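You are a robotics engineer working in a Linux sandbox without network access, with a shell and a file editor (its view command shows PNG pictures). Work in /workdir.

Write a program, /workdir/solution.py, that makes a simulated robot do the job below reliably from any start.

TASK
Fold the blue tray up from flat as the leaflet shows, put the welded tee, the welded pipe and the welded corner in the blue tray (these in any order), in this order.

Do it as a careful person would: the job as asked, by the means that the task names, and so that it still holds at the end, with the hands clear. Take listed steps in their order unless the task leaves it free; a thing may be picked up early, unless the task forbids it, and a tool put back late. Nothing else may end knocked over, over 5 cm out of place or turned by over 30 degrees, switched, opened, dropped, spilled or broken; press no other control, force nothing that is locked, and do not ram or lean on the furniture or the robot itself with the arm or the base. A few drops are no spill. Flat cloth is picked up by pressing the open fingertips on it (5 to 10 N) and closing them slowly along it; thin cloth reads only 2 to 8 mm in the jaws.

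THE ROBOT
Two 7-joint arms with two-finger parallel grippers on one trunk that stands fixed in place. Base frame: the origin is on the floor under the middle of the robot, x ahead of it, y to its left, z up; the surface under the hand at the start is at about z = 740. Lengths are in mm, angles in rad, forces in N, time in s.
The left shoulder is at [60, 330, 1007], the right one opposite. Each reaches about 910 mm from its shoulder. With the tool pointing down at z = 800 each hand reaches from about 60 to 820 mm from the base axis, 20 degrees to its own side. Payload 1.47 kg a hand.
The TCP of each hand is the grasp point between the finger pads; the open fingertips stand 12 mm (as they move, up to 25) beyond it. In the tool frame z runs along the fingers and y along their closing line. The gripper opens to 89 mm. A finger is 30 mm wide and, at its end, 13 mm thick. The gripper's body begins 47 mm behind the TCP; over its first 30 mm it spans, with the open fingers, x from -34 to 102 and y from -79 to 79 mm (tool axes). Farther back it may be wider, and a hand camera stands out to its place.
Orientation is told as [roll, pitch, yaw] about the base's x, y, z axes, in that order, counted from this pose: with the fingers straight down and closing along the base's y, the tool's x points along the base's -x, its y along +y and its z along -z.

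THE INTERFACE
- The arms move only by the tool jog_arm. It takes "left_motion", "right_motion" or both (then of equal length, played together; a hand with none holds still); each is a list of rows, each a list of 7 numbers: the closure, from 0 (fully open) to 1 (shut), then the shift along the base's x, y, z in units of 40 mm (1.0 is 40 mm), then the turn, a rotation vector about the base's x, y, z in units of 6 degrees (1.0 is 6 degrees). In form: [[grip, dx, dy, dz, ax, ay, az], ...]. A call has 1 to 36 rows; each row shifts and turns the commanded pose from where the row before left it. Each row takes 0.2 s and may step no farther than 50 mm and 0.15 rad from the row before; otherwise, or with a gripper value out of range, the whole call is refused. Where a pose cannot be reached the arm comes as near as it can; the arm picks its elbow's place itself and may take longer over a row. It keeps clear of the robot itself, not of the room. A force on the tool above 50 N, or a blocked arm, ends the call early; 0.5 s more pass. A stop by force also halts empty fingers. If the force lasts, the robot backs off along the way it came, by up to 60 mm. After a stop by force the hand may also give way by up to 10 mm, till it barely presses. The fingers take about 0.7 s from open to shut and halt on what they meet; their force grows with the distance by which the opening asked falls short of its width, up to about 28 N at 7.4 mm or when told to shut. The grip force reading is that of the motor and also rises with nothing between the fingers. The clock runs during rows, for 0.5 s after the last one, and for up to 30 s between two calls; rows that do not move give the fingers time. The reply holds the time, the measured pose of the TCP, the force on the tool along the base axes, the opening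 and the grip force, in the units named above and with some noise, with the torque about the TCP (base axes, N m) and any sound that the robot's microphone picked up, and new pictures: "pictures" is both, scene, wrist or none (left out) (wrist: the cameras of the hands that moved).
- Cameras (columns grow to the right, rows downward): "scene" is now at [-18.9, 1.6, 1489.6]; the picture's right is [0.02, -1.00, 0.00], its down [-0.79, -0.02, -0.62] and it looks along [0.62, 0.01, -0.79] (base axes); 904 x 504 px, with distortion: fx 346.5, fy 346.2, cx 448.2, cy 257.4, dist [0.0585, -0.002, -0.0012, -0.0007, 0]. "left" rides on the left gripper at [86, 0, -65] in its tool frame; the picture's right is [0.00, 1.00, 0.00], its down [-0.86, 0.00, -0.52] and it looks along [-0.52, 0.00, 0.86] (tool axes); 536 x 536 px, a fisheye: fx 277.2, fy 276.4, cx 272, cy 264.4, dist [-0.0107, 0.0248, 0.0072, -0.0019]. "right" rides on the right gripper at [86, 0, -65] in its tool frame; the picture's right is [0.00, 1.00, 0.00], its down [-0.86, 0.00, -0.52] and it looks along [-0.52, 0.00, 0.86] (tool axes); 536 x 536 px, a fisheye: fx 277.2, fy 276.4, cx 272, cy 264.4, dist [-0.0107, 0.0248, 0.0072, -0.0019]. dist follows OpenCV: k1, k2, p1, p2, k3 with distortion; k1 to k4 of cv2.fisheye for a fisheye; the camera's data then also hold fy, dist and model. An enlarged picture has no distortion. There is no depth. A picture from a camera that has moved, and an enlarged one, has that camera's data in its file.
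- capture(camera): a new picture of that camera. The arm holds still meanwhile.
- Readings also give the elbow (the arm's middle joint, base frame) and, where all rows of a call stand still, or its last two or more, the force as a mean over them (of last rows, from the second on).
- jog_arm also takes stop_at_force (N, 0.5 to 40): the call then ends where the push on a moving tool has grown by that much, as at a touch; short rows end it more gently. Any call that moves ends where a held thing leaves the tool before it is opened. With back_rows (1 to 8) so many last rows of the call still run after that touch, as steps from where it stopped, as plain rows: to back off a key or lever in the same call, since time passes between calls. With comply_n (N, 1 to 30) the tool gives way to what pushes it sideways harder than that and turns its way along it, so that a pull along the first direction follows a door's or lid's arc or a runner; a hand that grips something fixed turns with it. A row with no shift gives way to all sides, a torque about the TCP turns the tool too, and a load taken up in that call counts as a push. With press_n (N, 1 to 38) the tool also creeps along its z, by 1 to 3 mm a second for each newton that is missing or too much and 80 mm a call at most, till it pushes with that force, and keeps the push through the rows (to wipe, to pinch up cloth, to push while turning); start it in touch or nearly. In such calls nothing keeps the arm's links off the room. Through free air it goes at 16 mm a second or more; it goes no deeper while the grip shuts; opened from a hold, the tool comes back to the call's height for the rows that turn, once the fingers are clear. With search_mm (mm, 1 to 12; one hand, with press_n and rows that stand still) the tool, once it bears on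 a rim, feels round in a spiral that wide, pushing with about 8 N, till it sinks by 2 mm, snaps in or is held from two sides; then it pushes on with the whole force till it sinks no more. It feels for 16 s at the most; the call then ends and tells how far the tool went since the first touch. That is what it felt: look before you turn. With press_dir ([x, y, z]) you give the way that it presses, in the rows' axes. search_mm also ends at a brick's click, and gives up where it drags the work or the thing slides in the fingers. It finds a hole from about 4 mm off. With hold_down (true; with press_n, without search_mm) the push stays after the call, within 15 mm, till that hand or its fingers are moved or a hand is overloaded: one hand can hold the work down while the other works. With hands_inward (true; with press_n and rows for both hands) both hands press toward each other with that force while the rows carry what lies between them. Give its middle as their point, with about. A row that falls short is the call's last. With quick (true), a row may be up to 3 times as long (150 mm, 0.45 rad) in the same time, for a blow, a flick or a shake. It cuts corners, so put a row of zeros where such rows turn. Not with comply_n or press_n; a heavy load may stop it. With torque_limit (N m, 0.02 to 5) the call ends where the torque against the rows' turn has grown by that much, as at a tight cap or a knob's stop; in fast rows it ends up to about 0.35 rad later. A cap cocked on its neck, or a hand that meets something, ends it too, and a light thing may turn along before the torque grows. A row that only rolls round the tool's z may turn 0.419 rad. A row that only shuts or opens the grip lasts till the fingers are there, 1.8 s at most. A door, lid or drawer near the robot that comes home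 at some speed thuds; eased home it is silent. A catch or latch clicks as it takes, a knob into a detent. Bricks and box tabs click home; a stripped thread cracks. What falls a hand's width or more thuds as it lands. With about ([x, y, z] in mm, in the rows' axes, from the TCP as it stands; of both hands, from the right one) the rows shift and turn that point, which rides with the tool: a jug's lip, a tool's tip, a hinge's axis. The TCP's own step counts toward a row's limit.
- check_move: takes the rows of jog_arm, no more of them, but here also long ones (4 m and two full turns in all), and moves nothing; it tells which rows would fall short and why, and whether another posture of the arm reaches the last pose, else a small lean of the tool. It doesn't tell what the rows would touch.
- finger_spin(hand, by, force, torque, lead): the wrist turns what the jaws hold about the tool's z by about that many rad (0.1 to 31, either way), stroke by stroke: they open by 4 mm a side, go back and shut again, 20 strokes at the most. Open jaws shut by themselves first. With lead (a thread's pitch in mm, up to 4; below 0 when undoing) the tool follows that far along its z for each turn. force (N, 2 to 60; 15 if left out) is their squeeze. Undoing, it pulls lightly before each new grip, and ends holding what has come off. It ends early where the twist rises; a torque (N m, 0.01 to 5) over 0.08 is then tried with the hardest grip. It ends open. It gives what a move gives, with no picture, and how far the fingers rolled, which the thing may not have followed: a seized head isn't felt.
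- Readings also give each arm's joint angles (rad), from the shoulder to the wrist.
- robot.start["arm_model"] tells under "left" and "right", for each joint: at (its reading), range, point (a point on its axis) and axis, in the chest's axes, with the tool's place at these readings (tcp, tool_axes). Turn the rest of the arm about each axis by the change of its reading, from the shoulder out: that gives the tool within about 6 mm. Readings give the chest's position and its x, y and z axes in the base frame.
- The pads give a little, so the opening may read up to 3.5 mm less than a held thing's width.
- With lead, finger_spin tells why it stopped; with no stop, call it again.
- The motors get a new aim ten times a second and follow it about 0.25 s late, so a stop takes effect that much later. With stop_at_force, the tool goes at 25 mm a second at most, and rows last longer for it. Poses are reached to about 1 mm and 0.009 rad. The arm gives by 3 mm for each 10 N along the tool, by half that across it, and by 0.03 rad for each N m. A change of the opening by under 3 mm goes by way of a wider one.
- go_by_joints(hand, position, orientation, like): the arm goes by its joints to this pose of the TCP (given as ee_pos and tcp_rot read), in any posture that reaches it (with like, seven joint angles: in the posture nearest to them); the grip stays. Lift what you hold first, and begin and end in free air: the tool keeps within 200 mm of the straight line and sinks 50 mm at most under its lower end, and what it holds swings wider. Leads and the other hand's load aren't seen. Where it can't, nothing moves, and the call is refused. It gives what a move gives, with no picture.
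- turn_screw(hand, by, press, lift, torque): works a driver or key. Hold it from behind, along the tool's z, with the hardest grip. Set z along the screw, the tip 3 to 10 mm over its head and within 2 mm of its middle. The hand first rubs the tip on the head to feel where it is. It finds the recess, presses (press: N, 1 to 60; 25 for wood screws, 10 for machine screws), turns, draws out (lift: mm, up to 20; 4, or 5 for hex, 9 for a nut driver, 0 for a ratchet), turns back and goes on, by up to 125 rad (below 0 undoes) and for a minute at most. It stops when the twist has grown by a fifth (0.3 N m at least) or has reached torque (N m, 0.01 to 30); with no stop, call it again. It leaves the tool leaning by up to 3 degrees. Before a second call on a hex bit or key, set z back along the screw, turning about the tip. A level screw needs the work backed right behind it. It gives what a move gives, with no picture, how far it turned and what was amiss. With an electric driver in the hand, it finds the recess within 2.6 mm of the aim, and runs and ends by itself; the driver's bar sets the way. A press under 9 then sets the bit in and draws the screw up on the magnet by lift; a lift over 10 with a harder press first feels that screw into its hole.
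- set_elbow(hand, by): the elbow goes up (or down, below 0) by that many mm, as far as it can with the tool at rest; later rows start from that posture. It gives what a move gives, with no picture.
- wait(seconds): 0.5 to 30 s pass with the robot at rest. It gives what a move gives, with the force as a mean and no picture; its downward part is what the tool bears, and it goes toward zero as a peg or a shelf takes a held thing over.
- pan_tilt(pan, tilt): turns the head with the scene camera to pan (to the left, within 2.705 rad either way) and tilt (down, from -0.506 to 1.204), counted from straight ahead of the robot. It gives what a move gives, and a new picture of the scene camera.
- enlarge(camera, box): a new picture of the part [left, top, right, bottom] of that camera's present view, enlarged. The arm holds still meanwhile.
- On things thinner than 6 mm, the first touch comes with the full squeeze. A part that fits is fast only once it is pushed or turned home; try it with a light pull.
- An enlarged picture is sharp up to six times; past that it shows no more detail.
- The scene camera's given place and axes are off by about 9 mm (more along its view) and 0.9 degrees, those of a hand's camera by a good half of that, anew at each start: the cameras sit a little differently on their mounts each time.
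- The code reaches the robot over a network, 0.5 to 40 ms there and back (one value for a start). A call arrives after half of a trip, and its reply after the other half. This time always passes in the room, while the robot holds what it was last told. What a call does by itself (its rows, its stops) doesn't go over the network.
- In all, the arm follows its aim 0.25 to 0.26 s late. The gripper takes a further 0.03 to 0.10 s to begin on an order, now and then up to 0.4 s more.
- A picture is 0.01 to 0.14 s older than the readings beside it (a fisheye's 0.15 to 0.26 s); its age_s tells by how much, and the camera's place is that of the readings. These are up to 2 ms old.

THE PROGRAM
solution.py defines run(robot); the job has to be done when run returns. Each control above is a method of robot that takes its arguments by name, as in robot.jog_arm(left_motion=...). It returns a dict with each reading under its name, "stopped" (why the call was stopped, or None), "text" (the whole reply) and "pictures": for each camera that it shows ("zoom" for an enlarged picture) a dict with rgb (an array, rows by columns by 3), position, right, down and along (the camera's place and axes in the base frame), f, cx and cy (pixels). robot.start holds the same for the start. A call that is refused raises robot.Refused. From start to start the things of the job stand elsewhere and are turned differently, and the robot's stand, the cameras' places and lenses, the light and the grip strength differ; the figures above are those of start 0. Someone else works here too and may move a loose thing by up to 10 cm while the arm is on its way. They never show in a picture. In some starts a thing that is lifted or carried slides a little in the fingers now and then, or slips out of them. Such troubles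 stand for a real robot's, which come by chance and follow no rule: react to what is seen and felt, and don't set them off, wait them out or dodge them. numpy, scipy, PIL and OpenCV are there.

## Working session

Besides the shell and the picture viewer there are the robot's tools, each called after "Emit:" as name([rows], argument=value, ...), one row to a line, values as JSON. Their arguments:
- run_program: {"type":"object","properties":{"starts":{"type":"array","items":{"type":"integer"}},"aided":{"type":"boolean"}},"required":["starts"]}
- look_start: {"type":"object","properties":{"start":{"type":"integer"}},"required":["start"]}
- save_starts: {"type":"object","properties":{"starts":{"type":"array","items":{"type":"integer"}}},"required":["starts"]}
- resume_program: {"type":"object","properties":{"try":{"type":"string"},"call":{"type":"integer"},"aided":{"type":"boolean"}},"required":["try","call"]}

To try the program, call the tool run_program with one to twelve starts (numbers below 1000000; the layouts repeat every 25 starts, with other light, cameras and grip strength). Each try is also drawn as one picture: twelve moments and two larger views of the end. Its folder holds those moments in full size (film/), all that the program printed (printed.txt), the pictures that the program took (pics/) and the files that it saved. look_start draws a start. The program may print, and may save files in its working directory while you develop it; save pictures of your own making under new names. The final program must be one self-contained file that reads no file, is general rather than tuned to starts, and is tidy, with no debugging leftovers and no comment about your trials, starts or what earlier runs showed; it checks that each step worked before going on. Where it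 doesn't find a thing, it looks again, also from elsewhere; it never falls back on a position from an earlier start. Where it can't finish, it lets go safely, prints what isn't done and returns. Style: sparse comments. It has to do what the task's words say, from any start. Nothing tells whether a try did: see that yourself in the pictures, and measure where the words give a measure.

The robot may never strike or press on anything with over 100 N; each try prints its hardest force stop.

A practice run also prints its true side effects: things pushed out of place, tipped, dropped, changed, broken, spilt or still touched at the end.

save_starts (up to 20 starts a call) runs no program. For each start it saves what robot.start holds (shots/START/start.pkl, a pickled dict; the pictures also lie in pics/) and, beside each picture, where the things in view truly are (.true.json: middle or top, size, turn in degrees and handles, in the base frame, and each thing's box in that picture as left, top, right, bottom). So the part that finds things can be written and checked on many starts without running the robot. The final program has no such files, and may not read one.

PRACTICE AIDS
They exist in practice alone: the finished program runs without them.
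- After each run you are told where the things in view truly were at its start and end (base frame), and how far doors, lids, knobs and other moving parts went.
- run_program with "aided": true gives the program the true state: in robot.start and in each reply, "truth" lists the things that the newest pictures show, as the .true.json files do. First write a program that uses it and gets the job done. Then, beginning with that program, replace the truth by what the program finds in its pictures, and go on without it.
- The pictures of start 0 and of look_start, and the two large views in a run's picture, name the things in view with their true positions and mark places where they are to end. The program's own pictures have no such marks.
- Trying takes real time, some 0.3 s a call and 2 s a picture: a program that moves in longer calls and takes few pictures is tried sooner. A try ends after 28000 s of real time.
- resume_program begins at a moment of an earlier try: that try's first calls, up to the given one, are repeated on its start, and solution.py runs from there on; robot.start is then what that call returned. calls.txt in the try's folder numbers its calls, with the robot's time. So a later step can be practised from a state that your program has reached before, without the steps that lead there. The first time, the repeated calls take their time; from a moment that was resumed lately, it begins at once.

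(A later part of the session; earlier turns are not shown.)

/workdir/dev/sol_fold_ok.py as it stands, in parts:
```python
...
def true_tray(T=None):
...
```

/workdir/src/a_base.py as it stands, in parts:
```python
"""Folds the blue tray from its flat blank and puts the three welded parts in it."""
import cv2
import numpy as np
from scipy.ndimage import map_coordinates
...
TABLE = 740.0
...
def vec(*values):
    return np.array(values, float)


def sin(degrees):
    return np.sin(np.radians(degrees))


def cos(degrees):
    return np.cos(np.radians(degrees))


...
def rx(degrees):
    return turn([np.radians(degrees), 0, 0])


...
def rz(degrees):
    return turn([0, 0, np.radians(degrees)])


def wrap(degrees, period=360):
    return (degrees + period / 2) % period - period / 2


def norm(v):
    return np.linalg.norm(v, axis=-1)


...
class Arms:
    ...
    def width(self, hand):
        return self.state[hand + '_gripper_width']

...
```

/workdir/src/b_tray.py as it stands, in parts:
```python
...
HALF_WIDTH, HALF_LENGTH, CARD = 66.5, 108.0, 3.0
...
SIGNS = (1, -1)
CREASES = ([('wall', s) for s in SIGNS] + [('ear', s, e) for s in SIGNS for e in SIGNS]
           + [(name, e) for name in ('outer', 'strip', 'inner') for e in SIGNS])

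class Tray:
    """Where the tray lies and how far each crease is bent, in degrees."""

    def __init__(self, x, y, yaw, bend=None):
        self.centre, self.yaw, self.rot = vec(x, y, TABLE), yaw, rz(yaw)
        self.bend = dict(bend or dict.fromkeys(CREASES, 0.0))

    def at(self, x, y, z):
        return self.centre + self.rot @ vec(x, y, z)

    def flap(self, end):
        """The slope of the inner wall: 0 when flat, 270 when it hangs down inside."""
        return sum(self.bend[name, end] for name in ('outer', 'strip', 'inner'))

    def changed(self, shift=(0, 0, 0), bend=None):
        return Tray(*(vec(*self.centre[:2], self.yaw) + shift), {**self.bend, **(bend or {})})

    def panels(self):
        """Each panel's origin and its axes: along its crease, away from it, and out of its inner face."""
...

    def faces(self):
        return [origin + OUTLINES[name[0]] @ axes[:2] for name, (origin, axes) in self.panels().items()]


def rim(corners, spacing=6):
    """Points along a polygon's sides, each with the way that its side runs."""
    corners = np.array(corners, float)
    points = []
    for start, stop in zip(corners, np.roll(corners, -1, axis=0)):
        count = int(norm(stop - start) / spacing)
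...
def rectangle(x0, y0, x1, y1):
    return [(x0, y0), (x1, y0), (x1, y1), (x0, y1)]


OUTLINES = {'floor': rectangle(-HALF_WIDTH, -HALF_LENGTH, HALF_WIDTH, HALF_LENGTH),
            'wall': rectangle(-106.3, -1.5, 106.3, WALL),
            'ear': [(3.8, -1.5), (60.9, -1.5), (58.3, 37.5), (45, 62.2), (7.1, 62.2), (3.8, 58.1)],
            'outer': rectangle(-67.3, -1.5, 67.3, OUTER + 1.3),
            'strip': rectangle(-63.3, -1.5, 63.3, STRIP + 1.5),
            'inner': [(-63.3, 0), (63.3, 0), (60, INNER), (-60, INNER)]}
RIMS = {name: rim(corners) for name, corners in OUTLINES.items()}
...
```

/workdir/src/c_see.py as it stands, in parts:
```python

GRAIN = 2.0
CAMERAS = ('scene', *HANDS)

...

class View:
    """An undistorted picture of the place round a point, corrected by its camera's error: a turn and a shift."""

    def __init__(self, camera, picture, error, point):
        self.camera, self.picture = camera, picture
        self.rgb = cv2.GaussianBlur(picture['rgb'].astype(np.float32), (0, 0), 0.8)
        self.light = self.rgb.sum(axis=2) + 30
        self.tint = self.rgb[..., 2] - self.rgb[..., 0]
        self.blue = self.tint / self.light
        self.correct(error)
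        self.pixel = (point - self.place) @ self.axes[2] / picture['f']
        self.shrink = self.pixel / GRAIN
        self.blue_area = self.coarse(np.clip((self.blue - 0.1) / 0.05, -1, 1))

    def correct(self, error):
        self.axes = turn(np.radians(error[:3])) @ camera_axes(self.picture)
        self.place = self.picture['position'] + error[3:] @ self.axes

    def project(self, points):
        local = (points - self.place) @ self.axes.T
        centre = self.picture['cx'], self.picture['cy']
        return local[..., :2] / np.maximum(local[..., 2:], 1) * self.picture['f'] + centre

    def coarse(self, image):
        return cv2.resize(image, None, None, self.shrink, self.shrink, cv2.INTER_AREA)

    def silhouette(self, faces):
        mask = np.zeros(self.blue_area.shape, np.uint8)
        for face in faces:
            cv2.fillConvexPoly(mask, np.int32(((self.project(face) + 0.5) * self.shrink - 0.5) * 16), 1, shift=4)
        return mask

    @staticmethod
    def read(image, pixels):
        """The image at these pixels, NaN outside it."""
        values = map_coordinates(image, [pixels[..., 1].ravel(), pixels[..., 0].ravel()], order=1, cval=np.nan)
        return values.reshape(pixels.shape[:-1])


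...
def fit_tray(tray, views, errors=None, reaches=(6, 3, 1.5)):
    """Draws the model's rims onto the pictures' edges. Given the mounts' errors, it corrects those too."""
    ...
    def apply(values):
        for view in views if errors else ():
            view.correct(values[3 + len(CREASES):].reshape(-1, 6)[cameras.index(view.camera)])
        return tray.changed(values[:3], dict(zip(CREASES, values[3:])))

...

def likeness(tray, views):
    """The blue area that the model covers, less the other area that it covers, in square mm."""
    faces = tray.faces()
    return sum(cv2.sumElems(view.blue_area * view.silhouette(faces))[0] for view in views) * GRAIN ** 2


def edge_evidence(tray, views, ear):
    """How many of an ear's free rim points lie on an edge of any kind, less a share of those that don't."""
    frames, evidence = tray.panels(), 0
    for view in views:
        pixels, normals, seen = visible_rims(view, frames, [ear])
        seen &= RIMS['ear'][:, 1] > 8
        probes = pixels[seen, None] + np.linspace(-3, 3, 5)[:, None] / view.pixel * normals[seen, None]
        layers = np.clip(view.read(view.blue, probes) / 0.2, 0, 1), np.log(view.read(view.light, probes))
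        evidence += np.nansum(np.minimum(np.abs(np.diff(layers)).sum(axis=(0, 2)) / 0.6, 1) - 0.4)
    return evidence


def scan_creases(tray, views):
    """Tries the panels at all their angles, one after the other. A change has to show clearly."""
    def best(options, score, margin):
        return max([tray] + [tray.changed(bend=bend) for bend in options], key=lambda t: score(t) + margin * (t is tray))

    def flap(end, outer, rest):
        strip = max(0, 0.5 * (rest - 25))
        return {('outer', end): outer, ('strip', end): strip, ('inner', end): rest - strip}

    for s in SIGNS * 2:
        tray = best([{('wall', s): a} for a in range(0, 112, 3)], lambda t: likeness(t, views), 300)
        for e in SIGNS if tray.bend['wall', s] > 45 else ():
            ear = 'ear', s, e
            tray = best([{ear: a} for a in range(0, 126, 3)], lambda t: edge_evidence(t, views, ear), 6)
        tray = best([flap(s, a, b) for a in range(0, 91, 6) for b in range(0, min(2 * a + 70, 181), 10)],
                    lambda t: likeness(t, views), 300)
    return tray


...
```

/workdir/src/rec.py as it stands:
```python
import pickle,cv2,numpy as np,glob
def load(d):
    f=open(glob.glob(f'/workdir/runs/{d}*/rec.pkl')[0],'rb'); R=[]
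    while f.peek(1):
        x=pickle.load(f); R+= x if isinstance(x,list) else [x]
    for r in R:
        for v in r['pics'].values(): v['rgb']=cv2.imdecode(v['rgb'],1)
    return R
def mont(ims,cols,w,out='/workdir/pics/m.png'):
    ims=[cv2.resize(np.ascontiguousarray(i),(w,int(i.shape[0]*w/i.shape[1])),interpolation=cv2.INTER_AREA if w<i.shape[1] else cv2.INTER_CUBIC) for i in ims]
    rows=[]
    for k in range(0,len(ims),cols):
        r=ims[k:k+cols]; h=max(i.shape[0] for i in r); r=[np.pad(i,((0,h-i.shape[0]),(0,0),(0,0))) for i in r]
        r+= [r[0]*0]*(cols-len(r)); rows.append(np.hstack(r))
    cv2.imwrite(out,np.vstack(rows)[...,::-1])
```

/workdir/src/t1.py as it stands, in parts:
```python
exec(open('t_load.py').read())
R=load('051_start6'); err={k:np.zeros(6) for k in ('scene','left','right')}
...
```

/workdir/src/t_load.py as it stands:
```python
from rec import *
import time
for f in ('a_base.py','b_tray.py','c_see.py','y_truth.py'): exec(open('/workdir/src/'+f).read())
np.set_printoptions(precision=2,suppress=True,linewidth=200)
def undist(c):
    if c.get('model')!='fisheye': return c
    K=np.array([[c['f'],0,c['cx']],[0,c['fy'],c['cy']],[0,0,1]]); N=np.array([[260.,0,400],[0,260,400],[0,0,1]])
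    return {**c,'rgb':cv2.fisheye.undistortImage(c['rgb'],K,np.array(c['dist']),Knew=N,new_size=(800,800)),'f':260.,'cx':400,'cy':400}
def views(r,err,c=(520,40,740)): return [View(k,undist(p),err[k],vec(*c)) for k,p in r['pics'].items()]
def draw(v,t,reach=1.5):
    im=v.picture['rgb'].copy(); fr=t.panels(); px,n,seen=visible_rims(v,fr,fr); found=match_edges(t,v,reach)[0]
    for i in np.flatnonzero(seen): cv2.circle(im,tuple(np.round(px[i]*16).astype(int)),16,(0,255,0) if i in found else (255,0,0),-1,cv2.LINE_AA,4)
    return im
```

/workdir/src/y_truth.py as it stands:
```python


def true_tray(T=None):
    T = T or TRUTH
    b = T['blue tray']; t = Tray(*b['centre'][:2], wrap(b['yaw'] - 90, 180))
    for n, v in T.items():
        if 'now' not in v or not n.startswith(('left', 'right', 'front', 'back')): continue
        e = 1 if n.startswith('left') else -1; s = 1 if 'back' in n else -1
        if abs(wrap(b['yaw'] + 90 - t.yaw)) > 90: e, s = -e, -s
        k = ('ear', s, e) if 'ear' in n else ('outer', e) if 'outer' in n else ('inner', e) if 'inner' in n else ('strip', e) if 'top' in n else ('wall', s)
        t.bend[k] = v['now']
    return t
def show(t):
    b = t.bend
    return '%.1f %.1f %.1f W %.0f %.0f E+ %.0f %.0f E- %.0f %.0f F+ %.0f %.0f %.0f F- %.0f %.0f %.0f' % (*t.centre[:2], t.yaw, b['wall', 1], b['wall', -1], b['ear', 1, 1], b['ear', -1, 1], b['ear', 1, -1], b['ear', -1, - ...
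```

View /workdir/pics/m.png

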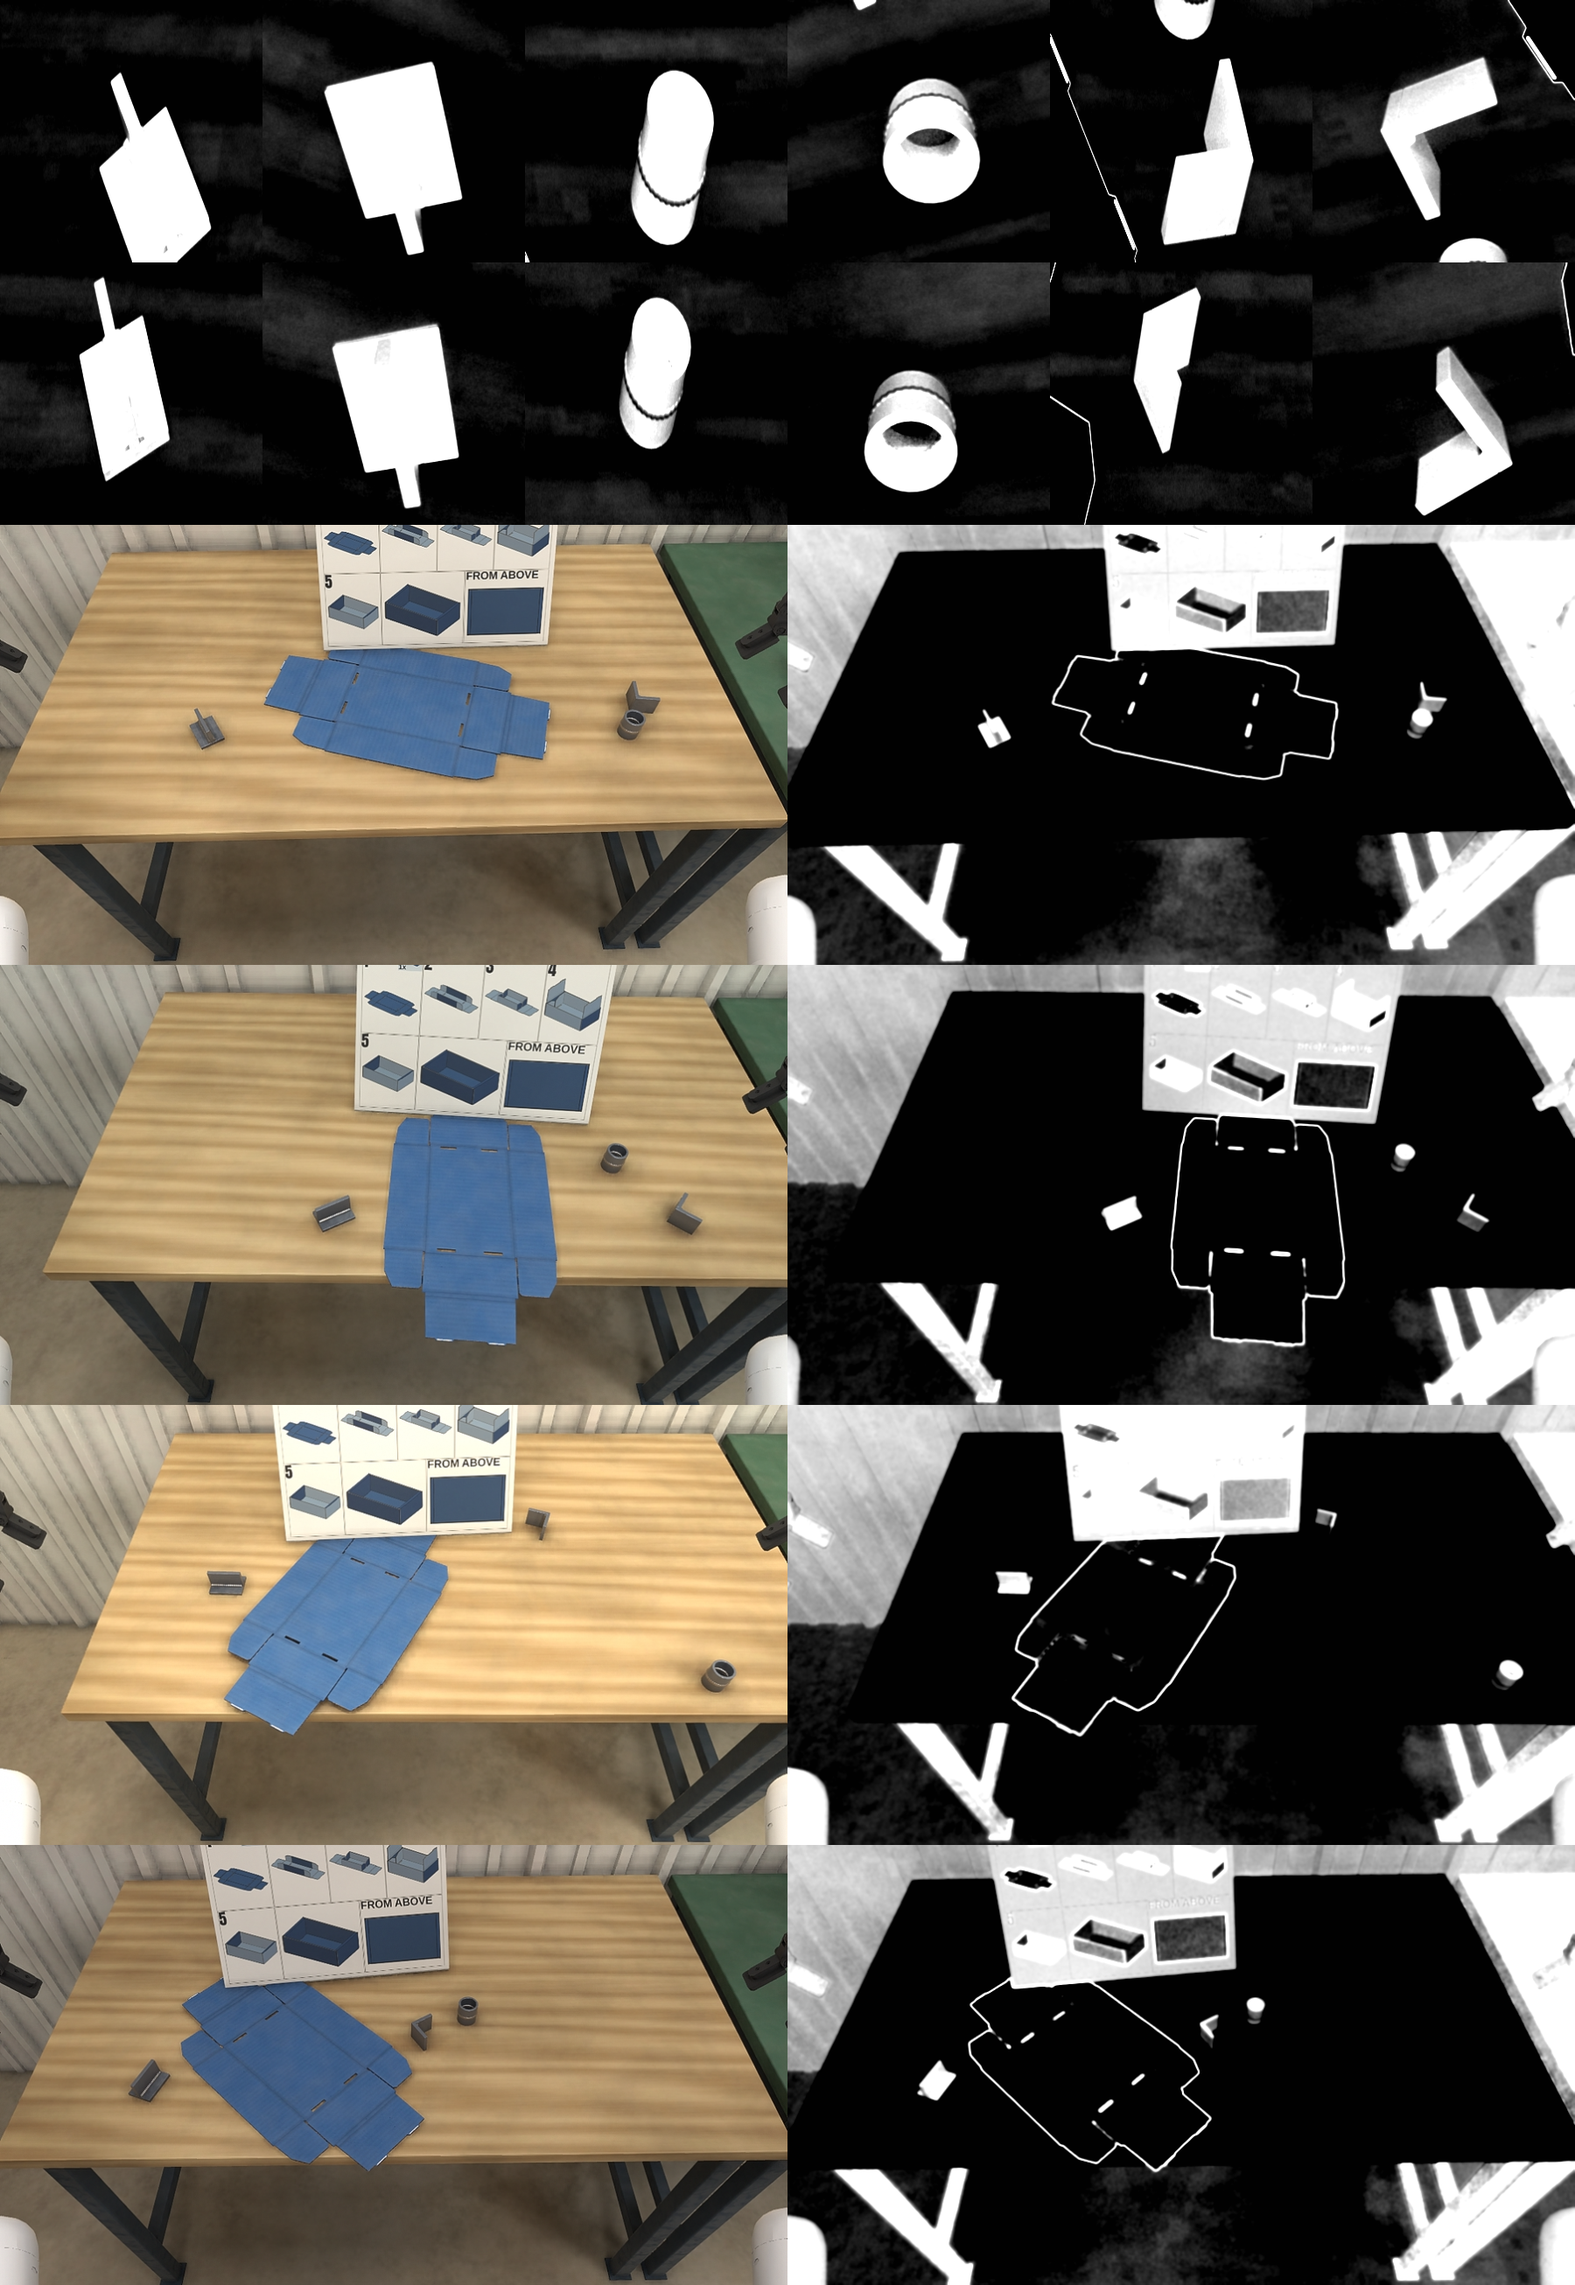

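```bash
cd /workdir/src; python3 - <<'E'
s=open('b_tray.py').read()
s=s.replace("def faces(self):","def solids(self):")
s=s.replace('''class Tray:
    """Where the tray lies and how far each crease is bent, in degrees."""

    def __init__(self, x, y, yaw, bend=None):
        self.centre, self.yaw, self.rot = vec(x, y, TABLE), yaw, rz(yaw)
        self.bend = dict(bend or dict.fromkeys(CREASES, 0.0))

    def at(self, x, y, z):
        return self.centre + self.rot @ vec(x, y, z)
''','''class Thing:
    """Something that lies on the table at x and y, turned by yaw degrees."""

    def __init__(self, x, y, yaw):
        self.centre, self.yaw, self.rot = vec(x, y, TABLE), yaw, rz(yaw)

    def at(self, x, y, z):
        return self.centre + self.rot @ vec(x, y, z)

    def local(self, points):
        return (points - self.centre) @ self.rot

    def moved(self, x, y, yaw):
        other = copy.copy(self)
        Thing.__init__(other, x, y, yaw)
        return other

    def shifted(self, shift):
        return self.moved(*(vec(*self.centre[:2], self.yaw) + shift))


class Tray(Thing):
    """The blank, with how far each crease is bent, in degrees."""
    colour, radius = 'blue', 150

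    def __init__(self, x, y, yaw, bend=None):
        super().__init__(x, y, yaw)
        self.bend = bend or dict.fromkeys(CREASES, 0.0)
''')
s=s.replace('''    def changed(self, shift=(0, 0, 0), bend=None):
        return Tray(*(vec(*self.centre[:2], self.yaw) + shift), {**self.bend, **(bend or {})})
''','''    def bent(self, bend):
        return Tray(*self.centre[:2], self.yaw, {**self.bend, **bend})
''')
s=s.replace('''        return [origin + OUTLINES[name[0]] @ axes[:2] for name, (origin, axes) in self.panels().items()]
''','''        return [origin + OUTLINES[name[0]] @ axes[:2] for name, (origin, axes) in self.panels().items()]

    def points(self):
        return np.vstack([origin + RIMS[name[0]][:, :2] @ axes[:2] for name, (origin, axes) in self.panels().items()])

    def holds(self, part):
        return np.all(np.abs(self.local(part.centre)[:2]) < (HALF_WIDTH, HALF_LENGTH))
''')
s+='''

# Each part is a prism: its length, the convex pieces of its profile, and the rolls in which it can lie (None: on end).
PRISMS = {'tee': (56, [rectangle(-20, -18, 20, -12), rectangle(-3, -12, 3, 18)], (0, 119.5, None)),
          'pipe': (40, [[(16.2 * cos(a), 16.2 * sin(a)) for a in range(0, 360, 20)]], (None, 0)),
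          'corner': (36, [rectangle(-20, -20, 20, -14), rectangle(-20, -14, -14, 20)], (None, 0, 225))}
LEAVES = {'tee': [(0, 6, 0, 6)], 'corner': [(9, -17, 90, 6), (-17, 9, 0, 6)],
          'pipe': [(0, 0, yaw, 32) for yaw in range(0, 180, 30)]}


class Part(Thing):
    colour, radius = 'steel', 25

    def __init__(self, name, roll, x, y, yaw):
        super().__init__(x, y, yaw)
        self.name, self.roll = name, roll
        self.length, profile, rolls = PRISMS[name]
        self.usual = roll == rolls[0]
        lie = np.eye(3) if roll is None else rx(90) @ rz(roll)
        pieces = [np.array([(*corner, z) for corner in piece for z in (-self.length / 2, self.length / 2)]) @ lie.T
                  for piece in profile]
        low, high = np.vstack(pieces).min(axis=0), np.vstack(pieces).max(axis=0)
        self.pieces = [piece - ((low[0] + high[0]) / 2, 0, low[2]) for piece in pieces]
        self.height = high[2] - low[2]

    def solids(self):
        return [self.centre + piece @ self.rot.T for piece in self.pieces]

    def points(self):
        shares = np.linspace(0, 1, 5)[:, None, None, None]
        return np.vstack([(shares * s + (1 - shares) * s[:, None]).reshape(-1, 3) for s in self.solids()])

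    def grasps(self):
        """Where the fingertips may close on it: the point between them, the heading of their line, the width."""
        if self.roll is None:
            return [(self.at(x, y, self.height - 25), self.yaw + yaw, width) for x, y, yaw, width in LEAVES[self.name]]
        by_ends = self.at(0, 0, 4), self.yaw + 90, self.length
        if self.name == 'corner' and self.roll == 0:
            by_ends = self.at(-8, 0, 4), *by_ends[1:]
        if self.name == 'corner':
            return [by_ends]
        if self.name == 'pipe':
            return [(self.at(0, 0, 5), self.yaw, 32), by_ends]
        return [(self.at(0, 0, 13), self.yaw, 6), by_ends] if self.usual else [by_ends]


class Leaflet(Thing):
    """An easel, told by the middle of its foot. Its board leans back along its x."""
    HALF, SLOPE, LEAN = 210, 297, 27

    def points(self):
        return np.array([self.at(up * sin(self.LEAN), y, up * cos(self.LEAN))
                         for up in np.linspace(0, self.SLOPE, 20) for y in np.linspace(-self.HALF, self.HALF, 29)])
'''
open('b_tray.py','w').write(s)

s=open('a_base.py').read()
s=s.replace('import cv2\n','import copy\n\nimport cv2\n')
open('a_base.py','w').write(s)

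s=open('c_see.py').read()
s=s.replace("GRAIN = 2.0\n","")
i=s.index('class View'); j=s.index('    def correct')
s=s[:i]+'''class View:
    """An undistorted picture of the place round a point, corrected by its camera's error: a turn and a shift."""

    def __init__(self, camera, picture, error, point, grain):
        self.camera, self.picture, self.grain = camera, picture, grain
        self.correct(error)
        self.pixel = (point - self.place) @ self.axes[2] / picture['f']
        self.shrink = self.pixel / grain
        rgb = cv2.GaussianBlur(picture['rgb'].astype(np.float32), (0, 0), 0.8)
        self.light = rgb.sum(axis=2) + 30
        self.tint = rgb[..., 2] - rgb[..., 0]
        self.blue = self.tint / self.light
        hue = self.tint / (self.light - 20)
        grey = (hue - min(np.percentile(hue, 15), -0.12) - 0.058) / 0.04
        self.bright = self.light / np.percentile(self.light[hue <= np.percentile(hue, 30)], 70)
        self.classes = {'blue': (self.blue - 0.1) / 0.05,
                        'wood': np.minimum(-grey, (self.bright - 0.66) / 0.1),
                        'paper': np.minimum(grey, (self.bright - 0.8) / 0.1),
                        'steel': np.minimum(np.minimum(grey, (0.15 - hue) / 0.03), (0.95 - self.bright) / 0.1)}
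        self.areas = {name: cv2.resize(np.clip(self.classes[name], -1, 1), None, None, self.shrink, self.shrink,
                                       cv2.INTER_AREA) for name in ('blue', 'steel')}

'''+s[j:]
i=s.index('    def coarse'); j=s.index('    @staticmethod')
s=s[:i]+'''    def ground(self, pixel, height):
        """The point that a pixel shows, at that height over the table."""
        ray = vec(*(vec(*pixel) - (self.picture['cx'], self.picture['cy'])), self.picture['f']) @ self.axes
        return self.place + ray * (TABLE + height - self.place[2]) / ray[2]

    def silhouette(self, solids):
        mask = np.zeros(self.areas['blue'].shape, np.uint8)
        for solid in solids:
            corners = np.int32(np.clip((self.project(solid) + 0.5) * self.shrink - 0.5, -3000, 3000) * 16)
            cv2.fillConvexPoly(mask, cv2.convexHull(corners), 1, shift=4)
        return mask

'''+s[j:]
s=s.replace("tray.changed(values[:3], dict(zip(CREASES, values[3:])))","tray.shifted(values[:3]).bent(dict(zip(CREASES, values[3:])))")
i=s.index('def likeness'); j=s.index('def edge_evidence')
s=s[:i]+'''def likeness(thing, views):
    """The area of the thing's own colour that its model covers, less the other area that it covers."""
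    solids = thing.solids()
    return sum(cv2.sumElems(v.areas[thing.colour] * v.silhouette(solids))[0] * v.grain ** 2 for v in views)


def coverage(thing, views):
    """The share of the model's picture that has the thing's colour."""
    return np.mean(np.hstack([v.areas[thing.colour][v.silhouette(thing.solids()) > 0] > 0 for v in views] + [False]))


def climb(thing, views, sizes):
    """Shifts and turns a model, by steps of these sizes, till it fits best."""
    best, steps = likeness(thing, views), np.diag([1, 1, 57 / thing.radius])
    for size in sizes:
        before = None
        while best != before:
            before = best
            for step in size * np.vstack([steps, -steps]):
                other = thing.shifted(step)
                score = likeness(other, views)
                if score > best:
                    thing, best = other, score
    return thing


'''+s[j:]
i=s.index('def scan_creases')
s=s[:i]+'''def best_bend(tray, options, score, margin):
    """The tray bent in the way that scores best; a change has to show clearly."""
    return max([tray] + [tray.bent(bend) for bend in options], key=lambda t: score(t) + margin * (t is tray))


def read_tray(tray, views):
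    """Tries the panels at all their angles, one after the other, and then fits the whole."""
    def flap(end, outer, rest):
        strip = max(0, 0.5 * (rest - 25))
        return {('outer', end): outer, ('strip', end): strip, ('inner', end): rest - strip}

    for sign in SIGNS * 2:
        tray = climb(tray, views, (16, 8, 4, 2))
        tray = best_bend(tray, [{('wall', sign): a} for a in range(0, 112, 3)], lambda t: likeness(t, views), 300)
        flaps = [flap(sign, a, b) for a in range(0, 91, 6) for b in range(0, min(2 * a + 70, 181), 10)]
        tray = best_bend(tray, flaps, lambda t: likeness(t, views), 300)
    tray = fit_tray(tray, views, reaches=(6, 3))
    for ear in [c for c in CREASES if c[0] == 'ear' and tray.bend['wall', c[1]] > 45 and tray.bend['outer', c[2]] < 75]:
        tray = best_bend(tray, [{ear: a} for a in range(0, 126, 3)], lambda t: edge_evidence(t, views, ear), 6)
    return fit_tray(tray, views, reaches=(3, 1.5))


def read_part(names, point, views):
    """Which of the parts lies near a point, and how."""
    def merit(part):
        return likeness(part, views) * (1 if part.usual else 0.93)

    tries = []
    for name in names:
        for roll in PRISMS[name][2]:
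            start = climb(Part(name, roll, *point[:2], 0), views, (8,))
            turned = [climb(start.shifted((0, 0, yaw)), views, (4,)) for yaw in range(0, 360, 45)]
            tries += [climb(part, views, (2, 1)) for part in sorted(turned, key=merit)[-2:]]
    return climb(max(tries, key=merit), views, (1, 0.5))


def largest(mask):
    _, labels, stats, _ = cv2.connectedComponentsWithStats(cv2.morphologyEx(np.uint8(mask), cv2.MORPH_OPEN, np.ones((5, 5))))
    return labels == 1 + np.argmax(np.r_[stats[1:, cv2.CC_STAT_AREA], 0])


class Table:
    """The table top's outline and the leaflet on it, from a wide view."""

    def __init__(self, view):
        grid = np.stack(np.meshgrid(np.arange(240, 1000, 2.0), np.arange(-700, 700, 2.0), TABLE), axis=-1)[:, :, 0]
        pixels = view.project(grid)
        self.outline = cv2.convexHull(np.float32(grid[largest(view.read(view.classes['wood'], pixels) > 0)][:, :2]))
        on_top = cv2.fillConvexPoly(np.zeros(grid.shape[:2], np.uint8), np.int32((self.outline - grid[0, 0, :2]) / 2), 1)
        paper = grid[largest((view.read(view.classes['paper'], pixels) > 0) & (on_top > 0))]
        self.leaflet = None
        if len(paper) > 2000:
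            def foot(yaw):
                local = paper @ rz(yaw)
                return local[local[:, 0] < np.percentile(local[:, 0], 0.1) + 8]

            yaw = max(np.arange(-45, 45, 0.5), key=lambda a: len(foot(a)))
            local = foot(yaw)
            self.leaflet = Leaflet(*(rz(yaw) @ vec(local[:, 0].min(), (local[:, 1].min() + local[:, 1].max()) / 2, 0))[:2], yaw)

    def margin(self, point):
        """How far inside the table's edge a point lies."""
        return cv2.pointPolygonTest(self.outline, (float(point[0]), float(point[1])), True)

    def front(self, y):
        return next(x for x in range(240, 1000) if self.margin((x, y)) > 0)

    def blobs(self, view):
        """The places on the table where a view shows something of steel, the largest first."""
        size = int(7 / view.grain) | 1
        mask = cv2.morphologyEx(np.uint8(view.areas['steel'] > 0), cv2.MORPH_OPEN, np.ones((size, size)))
        if self.leaflet:
            mask[cv2.dilate(view.silhouette([self.leaflet.points()]), np.ones((size, size))) > 0] = 0
        _, _, stats, middles = cv2.connectedComponentsWithStats(mask)
        areas = stats[:, cv2.CC_STAT_AREA] * view.grain ** 2
        places = [view.ground(middles[i] / view.shrink, 18) for i in np.argsort(-areas) if i and 100 < areas[i] < 12000]
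        return [place for place in places if self.margin(place) > 5]
'''
open('c_see.py','w').write(s)
s=open('t_load.py').read()
s=s.replace("def views(r,err,c=(520,40,740)): return [View(k,undist(p),err[k],vec(*c))","def views(r,err,c=(520,40,740),g=2.): return [View(k,undist(p),err[k],vec(*c),g)")
open('t_load.py','w').write(s)
E
cat > t2.py <<'E'
exec(open('t_load.py').read())
Z={k:np.zeros(6) for k in CAMERAS}; ims=[]
for s in (25,26,27,28,29,30,32,33,34,35,36):
    R=load(f'058_start{s}'); err=R[-1]['state'].get('errors',Z); v=views(R[0],err,(600,0,740))[0]; t0=time.time(); T=Table(v); B=T.blobs(v)
    tr={k:t for r in R for k,t in r['truth'].items()}; P=[vec(*tr['welded '+n]['centre']) for n in PRISMS]; L=T.leaflet
    print(s,'edge',T.front(-250),T.front(40),T.front(290),'leaf %d %d %.1f'%(*L.centre[:2],L.yaw), (L.local(vec(*tr['leaflet']['centre']))[:2], tr['leaflet']['yaw']+90) if 'leaflet' in tr else '', [int(min(norm(b-p) for p in P)) for b in B],'%.1fs'%(time.time()-t0))
    if 'errors' in R[-1]['state']:
        for k,n in enumerate(PRISMS):
            for rs in (R[-6+2*k:][:1],R[-5+2*k:][:1]):
                W=sum([views(r,err,P[k],0.7) for r in rs],[]); t0=time.time(); p=read_part(PRISMS,P[k]+(5,-6,0),W)
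                print('   ',n,p.name,p.roll,(p.centre-P[k])[:2],'%.0f'%wrap(p.yaw-tr['welded '+n]['yaw']),'%.2f'%coverage(p,W),'%.1fs'%(time.time()-t0))
E
python3 t2.py
```

```text
25 edge 371 371 371 leaf 757 -96 0.5 (array([91.62,  0.26]), 1.0) [33, 6, 280, 270, 264, 228] 0.2s
    tee tee 0 [2. 1.] 89 0.95 0.5s
    tee tee 0 [2.5 1.5] 90 0.94 0.4s
    pipe corner None [  2. -14.] -17 0.88 0.4s
    pipe pipe None [2.  2.5] -118 0.80 0.4s
    corner corner 0 [-36.  22.] -119 0.91 0.4s
    corner corner None [2.5 2. ] -2 0.85 0.3s
26 edge 321 321 322 leaf 801 -135 -0.5 (array([90.98,  0.73]), 0.0) [6, 7, 7, 328, 285, 196, 187] 0.1s
    tee tee 0 [2.5 0. ] -92 0.95 0.4s
    tee tee 0 [2.5 0. ] -90 0.93 0.6s
    pipe pipe None [1.5 0. ] -49 0.92 0.6s
    pipe pipe None [1.5 2. ] -108 0.86 0.8s
    corner corner None [1.5 0. ] -1 0.92 0.4s
    corner corner None [1. 2.] -0 0.88 0.3s
27 edge 368 370 373 leaf 821 -4 -8.5  [19, 26, 44, 170, 228, 281, 236] 0.3sTraceback (most recent call last):
  File "/workdir/src/t2.py", line 6, in <module>
    print(s,'edge',T.front(-250),T.front(40),T.front(290),'leaf %d %d %.1f'%(*L.centre[:2],L.yaw), (L.local(vec(*tr['leaflet']['centre']))[:2], tr['leaflet']['yaw']+90) if 'leaflet' in tr else '', [int(min(norm(b-p) for p in P)) for b in B],'%.1fs'%(time.time()-t0))
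                   ~~~~~~~^^^^^^
  File "<string>", line 234, in front
StopIteration
```

```bash
cd /workdir/src; python3 - <<'E'
s=open('c_see.py').read()
i=s.index('def largest'); j=s.index('class Table')
s=s[:i]+'''def patches(mask, share):
    """Those patches of a mask that have at least a share of the largest one's area."""
    _, labels, stats, _ = cv2.connectedComponentsWithStats(cv2.morphologyEx(np.uint8(mask), cv2.MORPH_OPEN, np.ones((5, 5))))
    areas = np.r_[0, stats[1:, cv2.CC_STAT_AREA]]
    return (areas >= max(1, share * areas.max()))[labels]


'''+s[j:]
s=s.replace("grid[largest(view.read(view.classes['wood'], pixels) > 0)]","grid[patches(view.read(view.classes['wood'], pixels) > 0, 0.2)]")
s=s.replace("grid[largest((view.read(view.classes['paper'], pixels) > 0) & (on_top > 0))]","grid[patches((view.read(view.classes['paper'], pixels) > 0) & (on_top > 0), 1)]")
i=s.index('    def blobs')
s=s[:i]+'''    def blobs(self, view, known):
        """The places on the table where a view shows steel that no known thing accounts for, the largest first."""
        size = np.ones([int(7 / view.grain) | 1] * 2)
        hidden = cv2.dilate(view.silhouette([solid for thing in known for solid in thing.solids()]), size)
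        mask = cv2.morphologyEx(np.uint8((view.areas['steel'] > 0) & (hidden == 0)), cv2.MORPH_OPEN, size)
        _, _, stats, middles = cv2.connectedComponentsWithStats(mask)
        areas = stats[:, cv2.CC_STAT_AREA] * view.grain ** 2
        places = [view.ground(middles[i] / view.shrink, 18) for i in np.argsort(-areas) if i and 100 < areas[i] < 12000]
        return [place for place in places if self.margin(place) > 5]
'''
open('c_see.py','w').write(s)
s=open('b_tray.py').read()
s+='''
    def solids(self):
        return [self.points()[[0, 28, -29, -1]]]
'''
open('b_tray.py','w').write(s)
s=open('t2.py').read()
s=s.replace("B=T.blobs(v)\n","tt=true_tray({k:t for r in R[::-1] for k,t in r['truth'].items()}); B=T.blobs(v,[T.leaflet,climb(tt,[v],(4,2))])\n")
s=s.replace("for rs in (R[-6+2*k:][:1],R[-5+2*k:][:1]):","for rs in (R[-6+2*k:][:2],):")
open('t2.py','w').write(s)
E
python3 t2.py
```

```text
25 edge 371 371 371 leaf 757 -96 0.5 (array([91.62,  0.26]), 1.0) [33, 6] 0.3s
    tee tee 0 [2. 1.] 90 0.94 1.0s
    pipe pipe None [1.5 1.5] -123 0.85 1.2s
    corner corner None [1.5 2. ] -2 0.89 0.8s
26 edge 321 321 322 leaf 801 -135 -0.5 (array([90.98,  0.73]), 0.0) [6, 7, 7] 0.2s
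    tee tee 0 [ 2.  -0.5] -91 0.94 0.7s
    pipe pipe None [1. 1.] 29 0.88 0.7s
    corner corner None [1.5 1. ] -1 0.89 0.8s
27 edge 368 370 373 leaf 821 -4 -8.5  [19, 26, 44] 0.2s
28 edge 371 371 371 leaf 697 -138 -5.0  [12, 21, 8] 0.2s
29 edge 327 320 315 leaf 775 -15 9.0 (array([ 93.93, -10.65]), 18.0) [18, 14, 18, 331] 0.3s
    tee tee 0 [-5.5 -6. ] 91 0.87 0.8s
    pipe pipe None [ 8. -4.] 145 0.63 0.7s
    corner corner None [11.  -2.5] 1 0.68 0.7s
30 edge 321 321 322 leaf 708 -41 -12.0 (array([92.77, -2.1 ]), -12.0) [7, 6, 9] 0.2s
    tee tee 0 [1.5 0. ] -90 0.94 0.8s
    pipe pipe None [1.5 1.5] 21 0.85 0.9s
    corner corner None [1.5 1.5] -2 0.91 0.9s
32 edge 317 319 322 leaf 757 -58 8.5 (array([94.11, -3.96]), 9.0) [4, 7, 19] 0.3s
33 edge 372 371 372 leaf 751 -10 3.0 (array([77.98, 10.21]), 4.0) [8, 15, 27] 0.2s
34 edge 368 366 365 leaf 747 104 6.5 (array([99.03, -3.46]), 6.0) [16, 3, 11] 0.2s
35 edge 369 369 371 leaf 800 57 -19.0 (array([86.16, -5.54]), -19.0) [1, 10, 6] 0.3s
36 edge 364 363 363 leaf 839 1 -3.0  [25, 12, 10, 345] 0.3s
```

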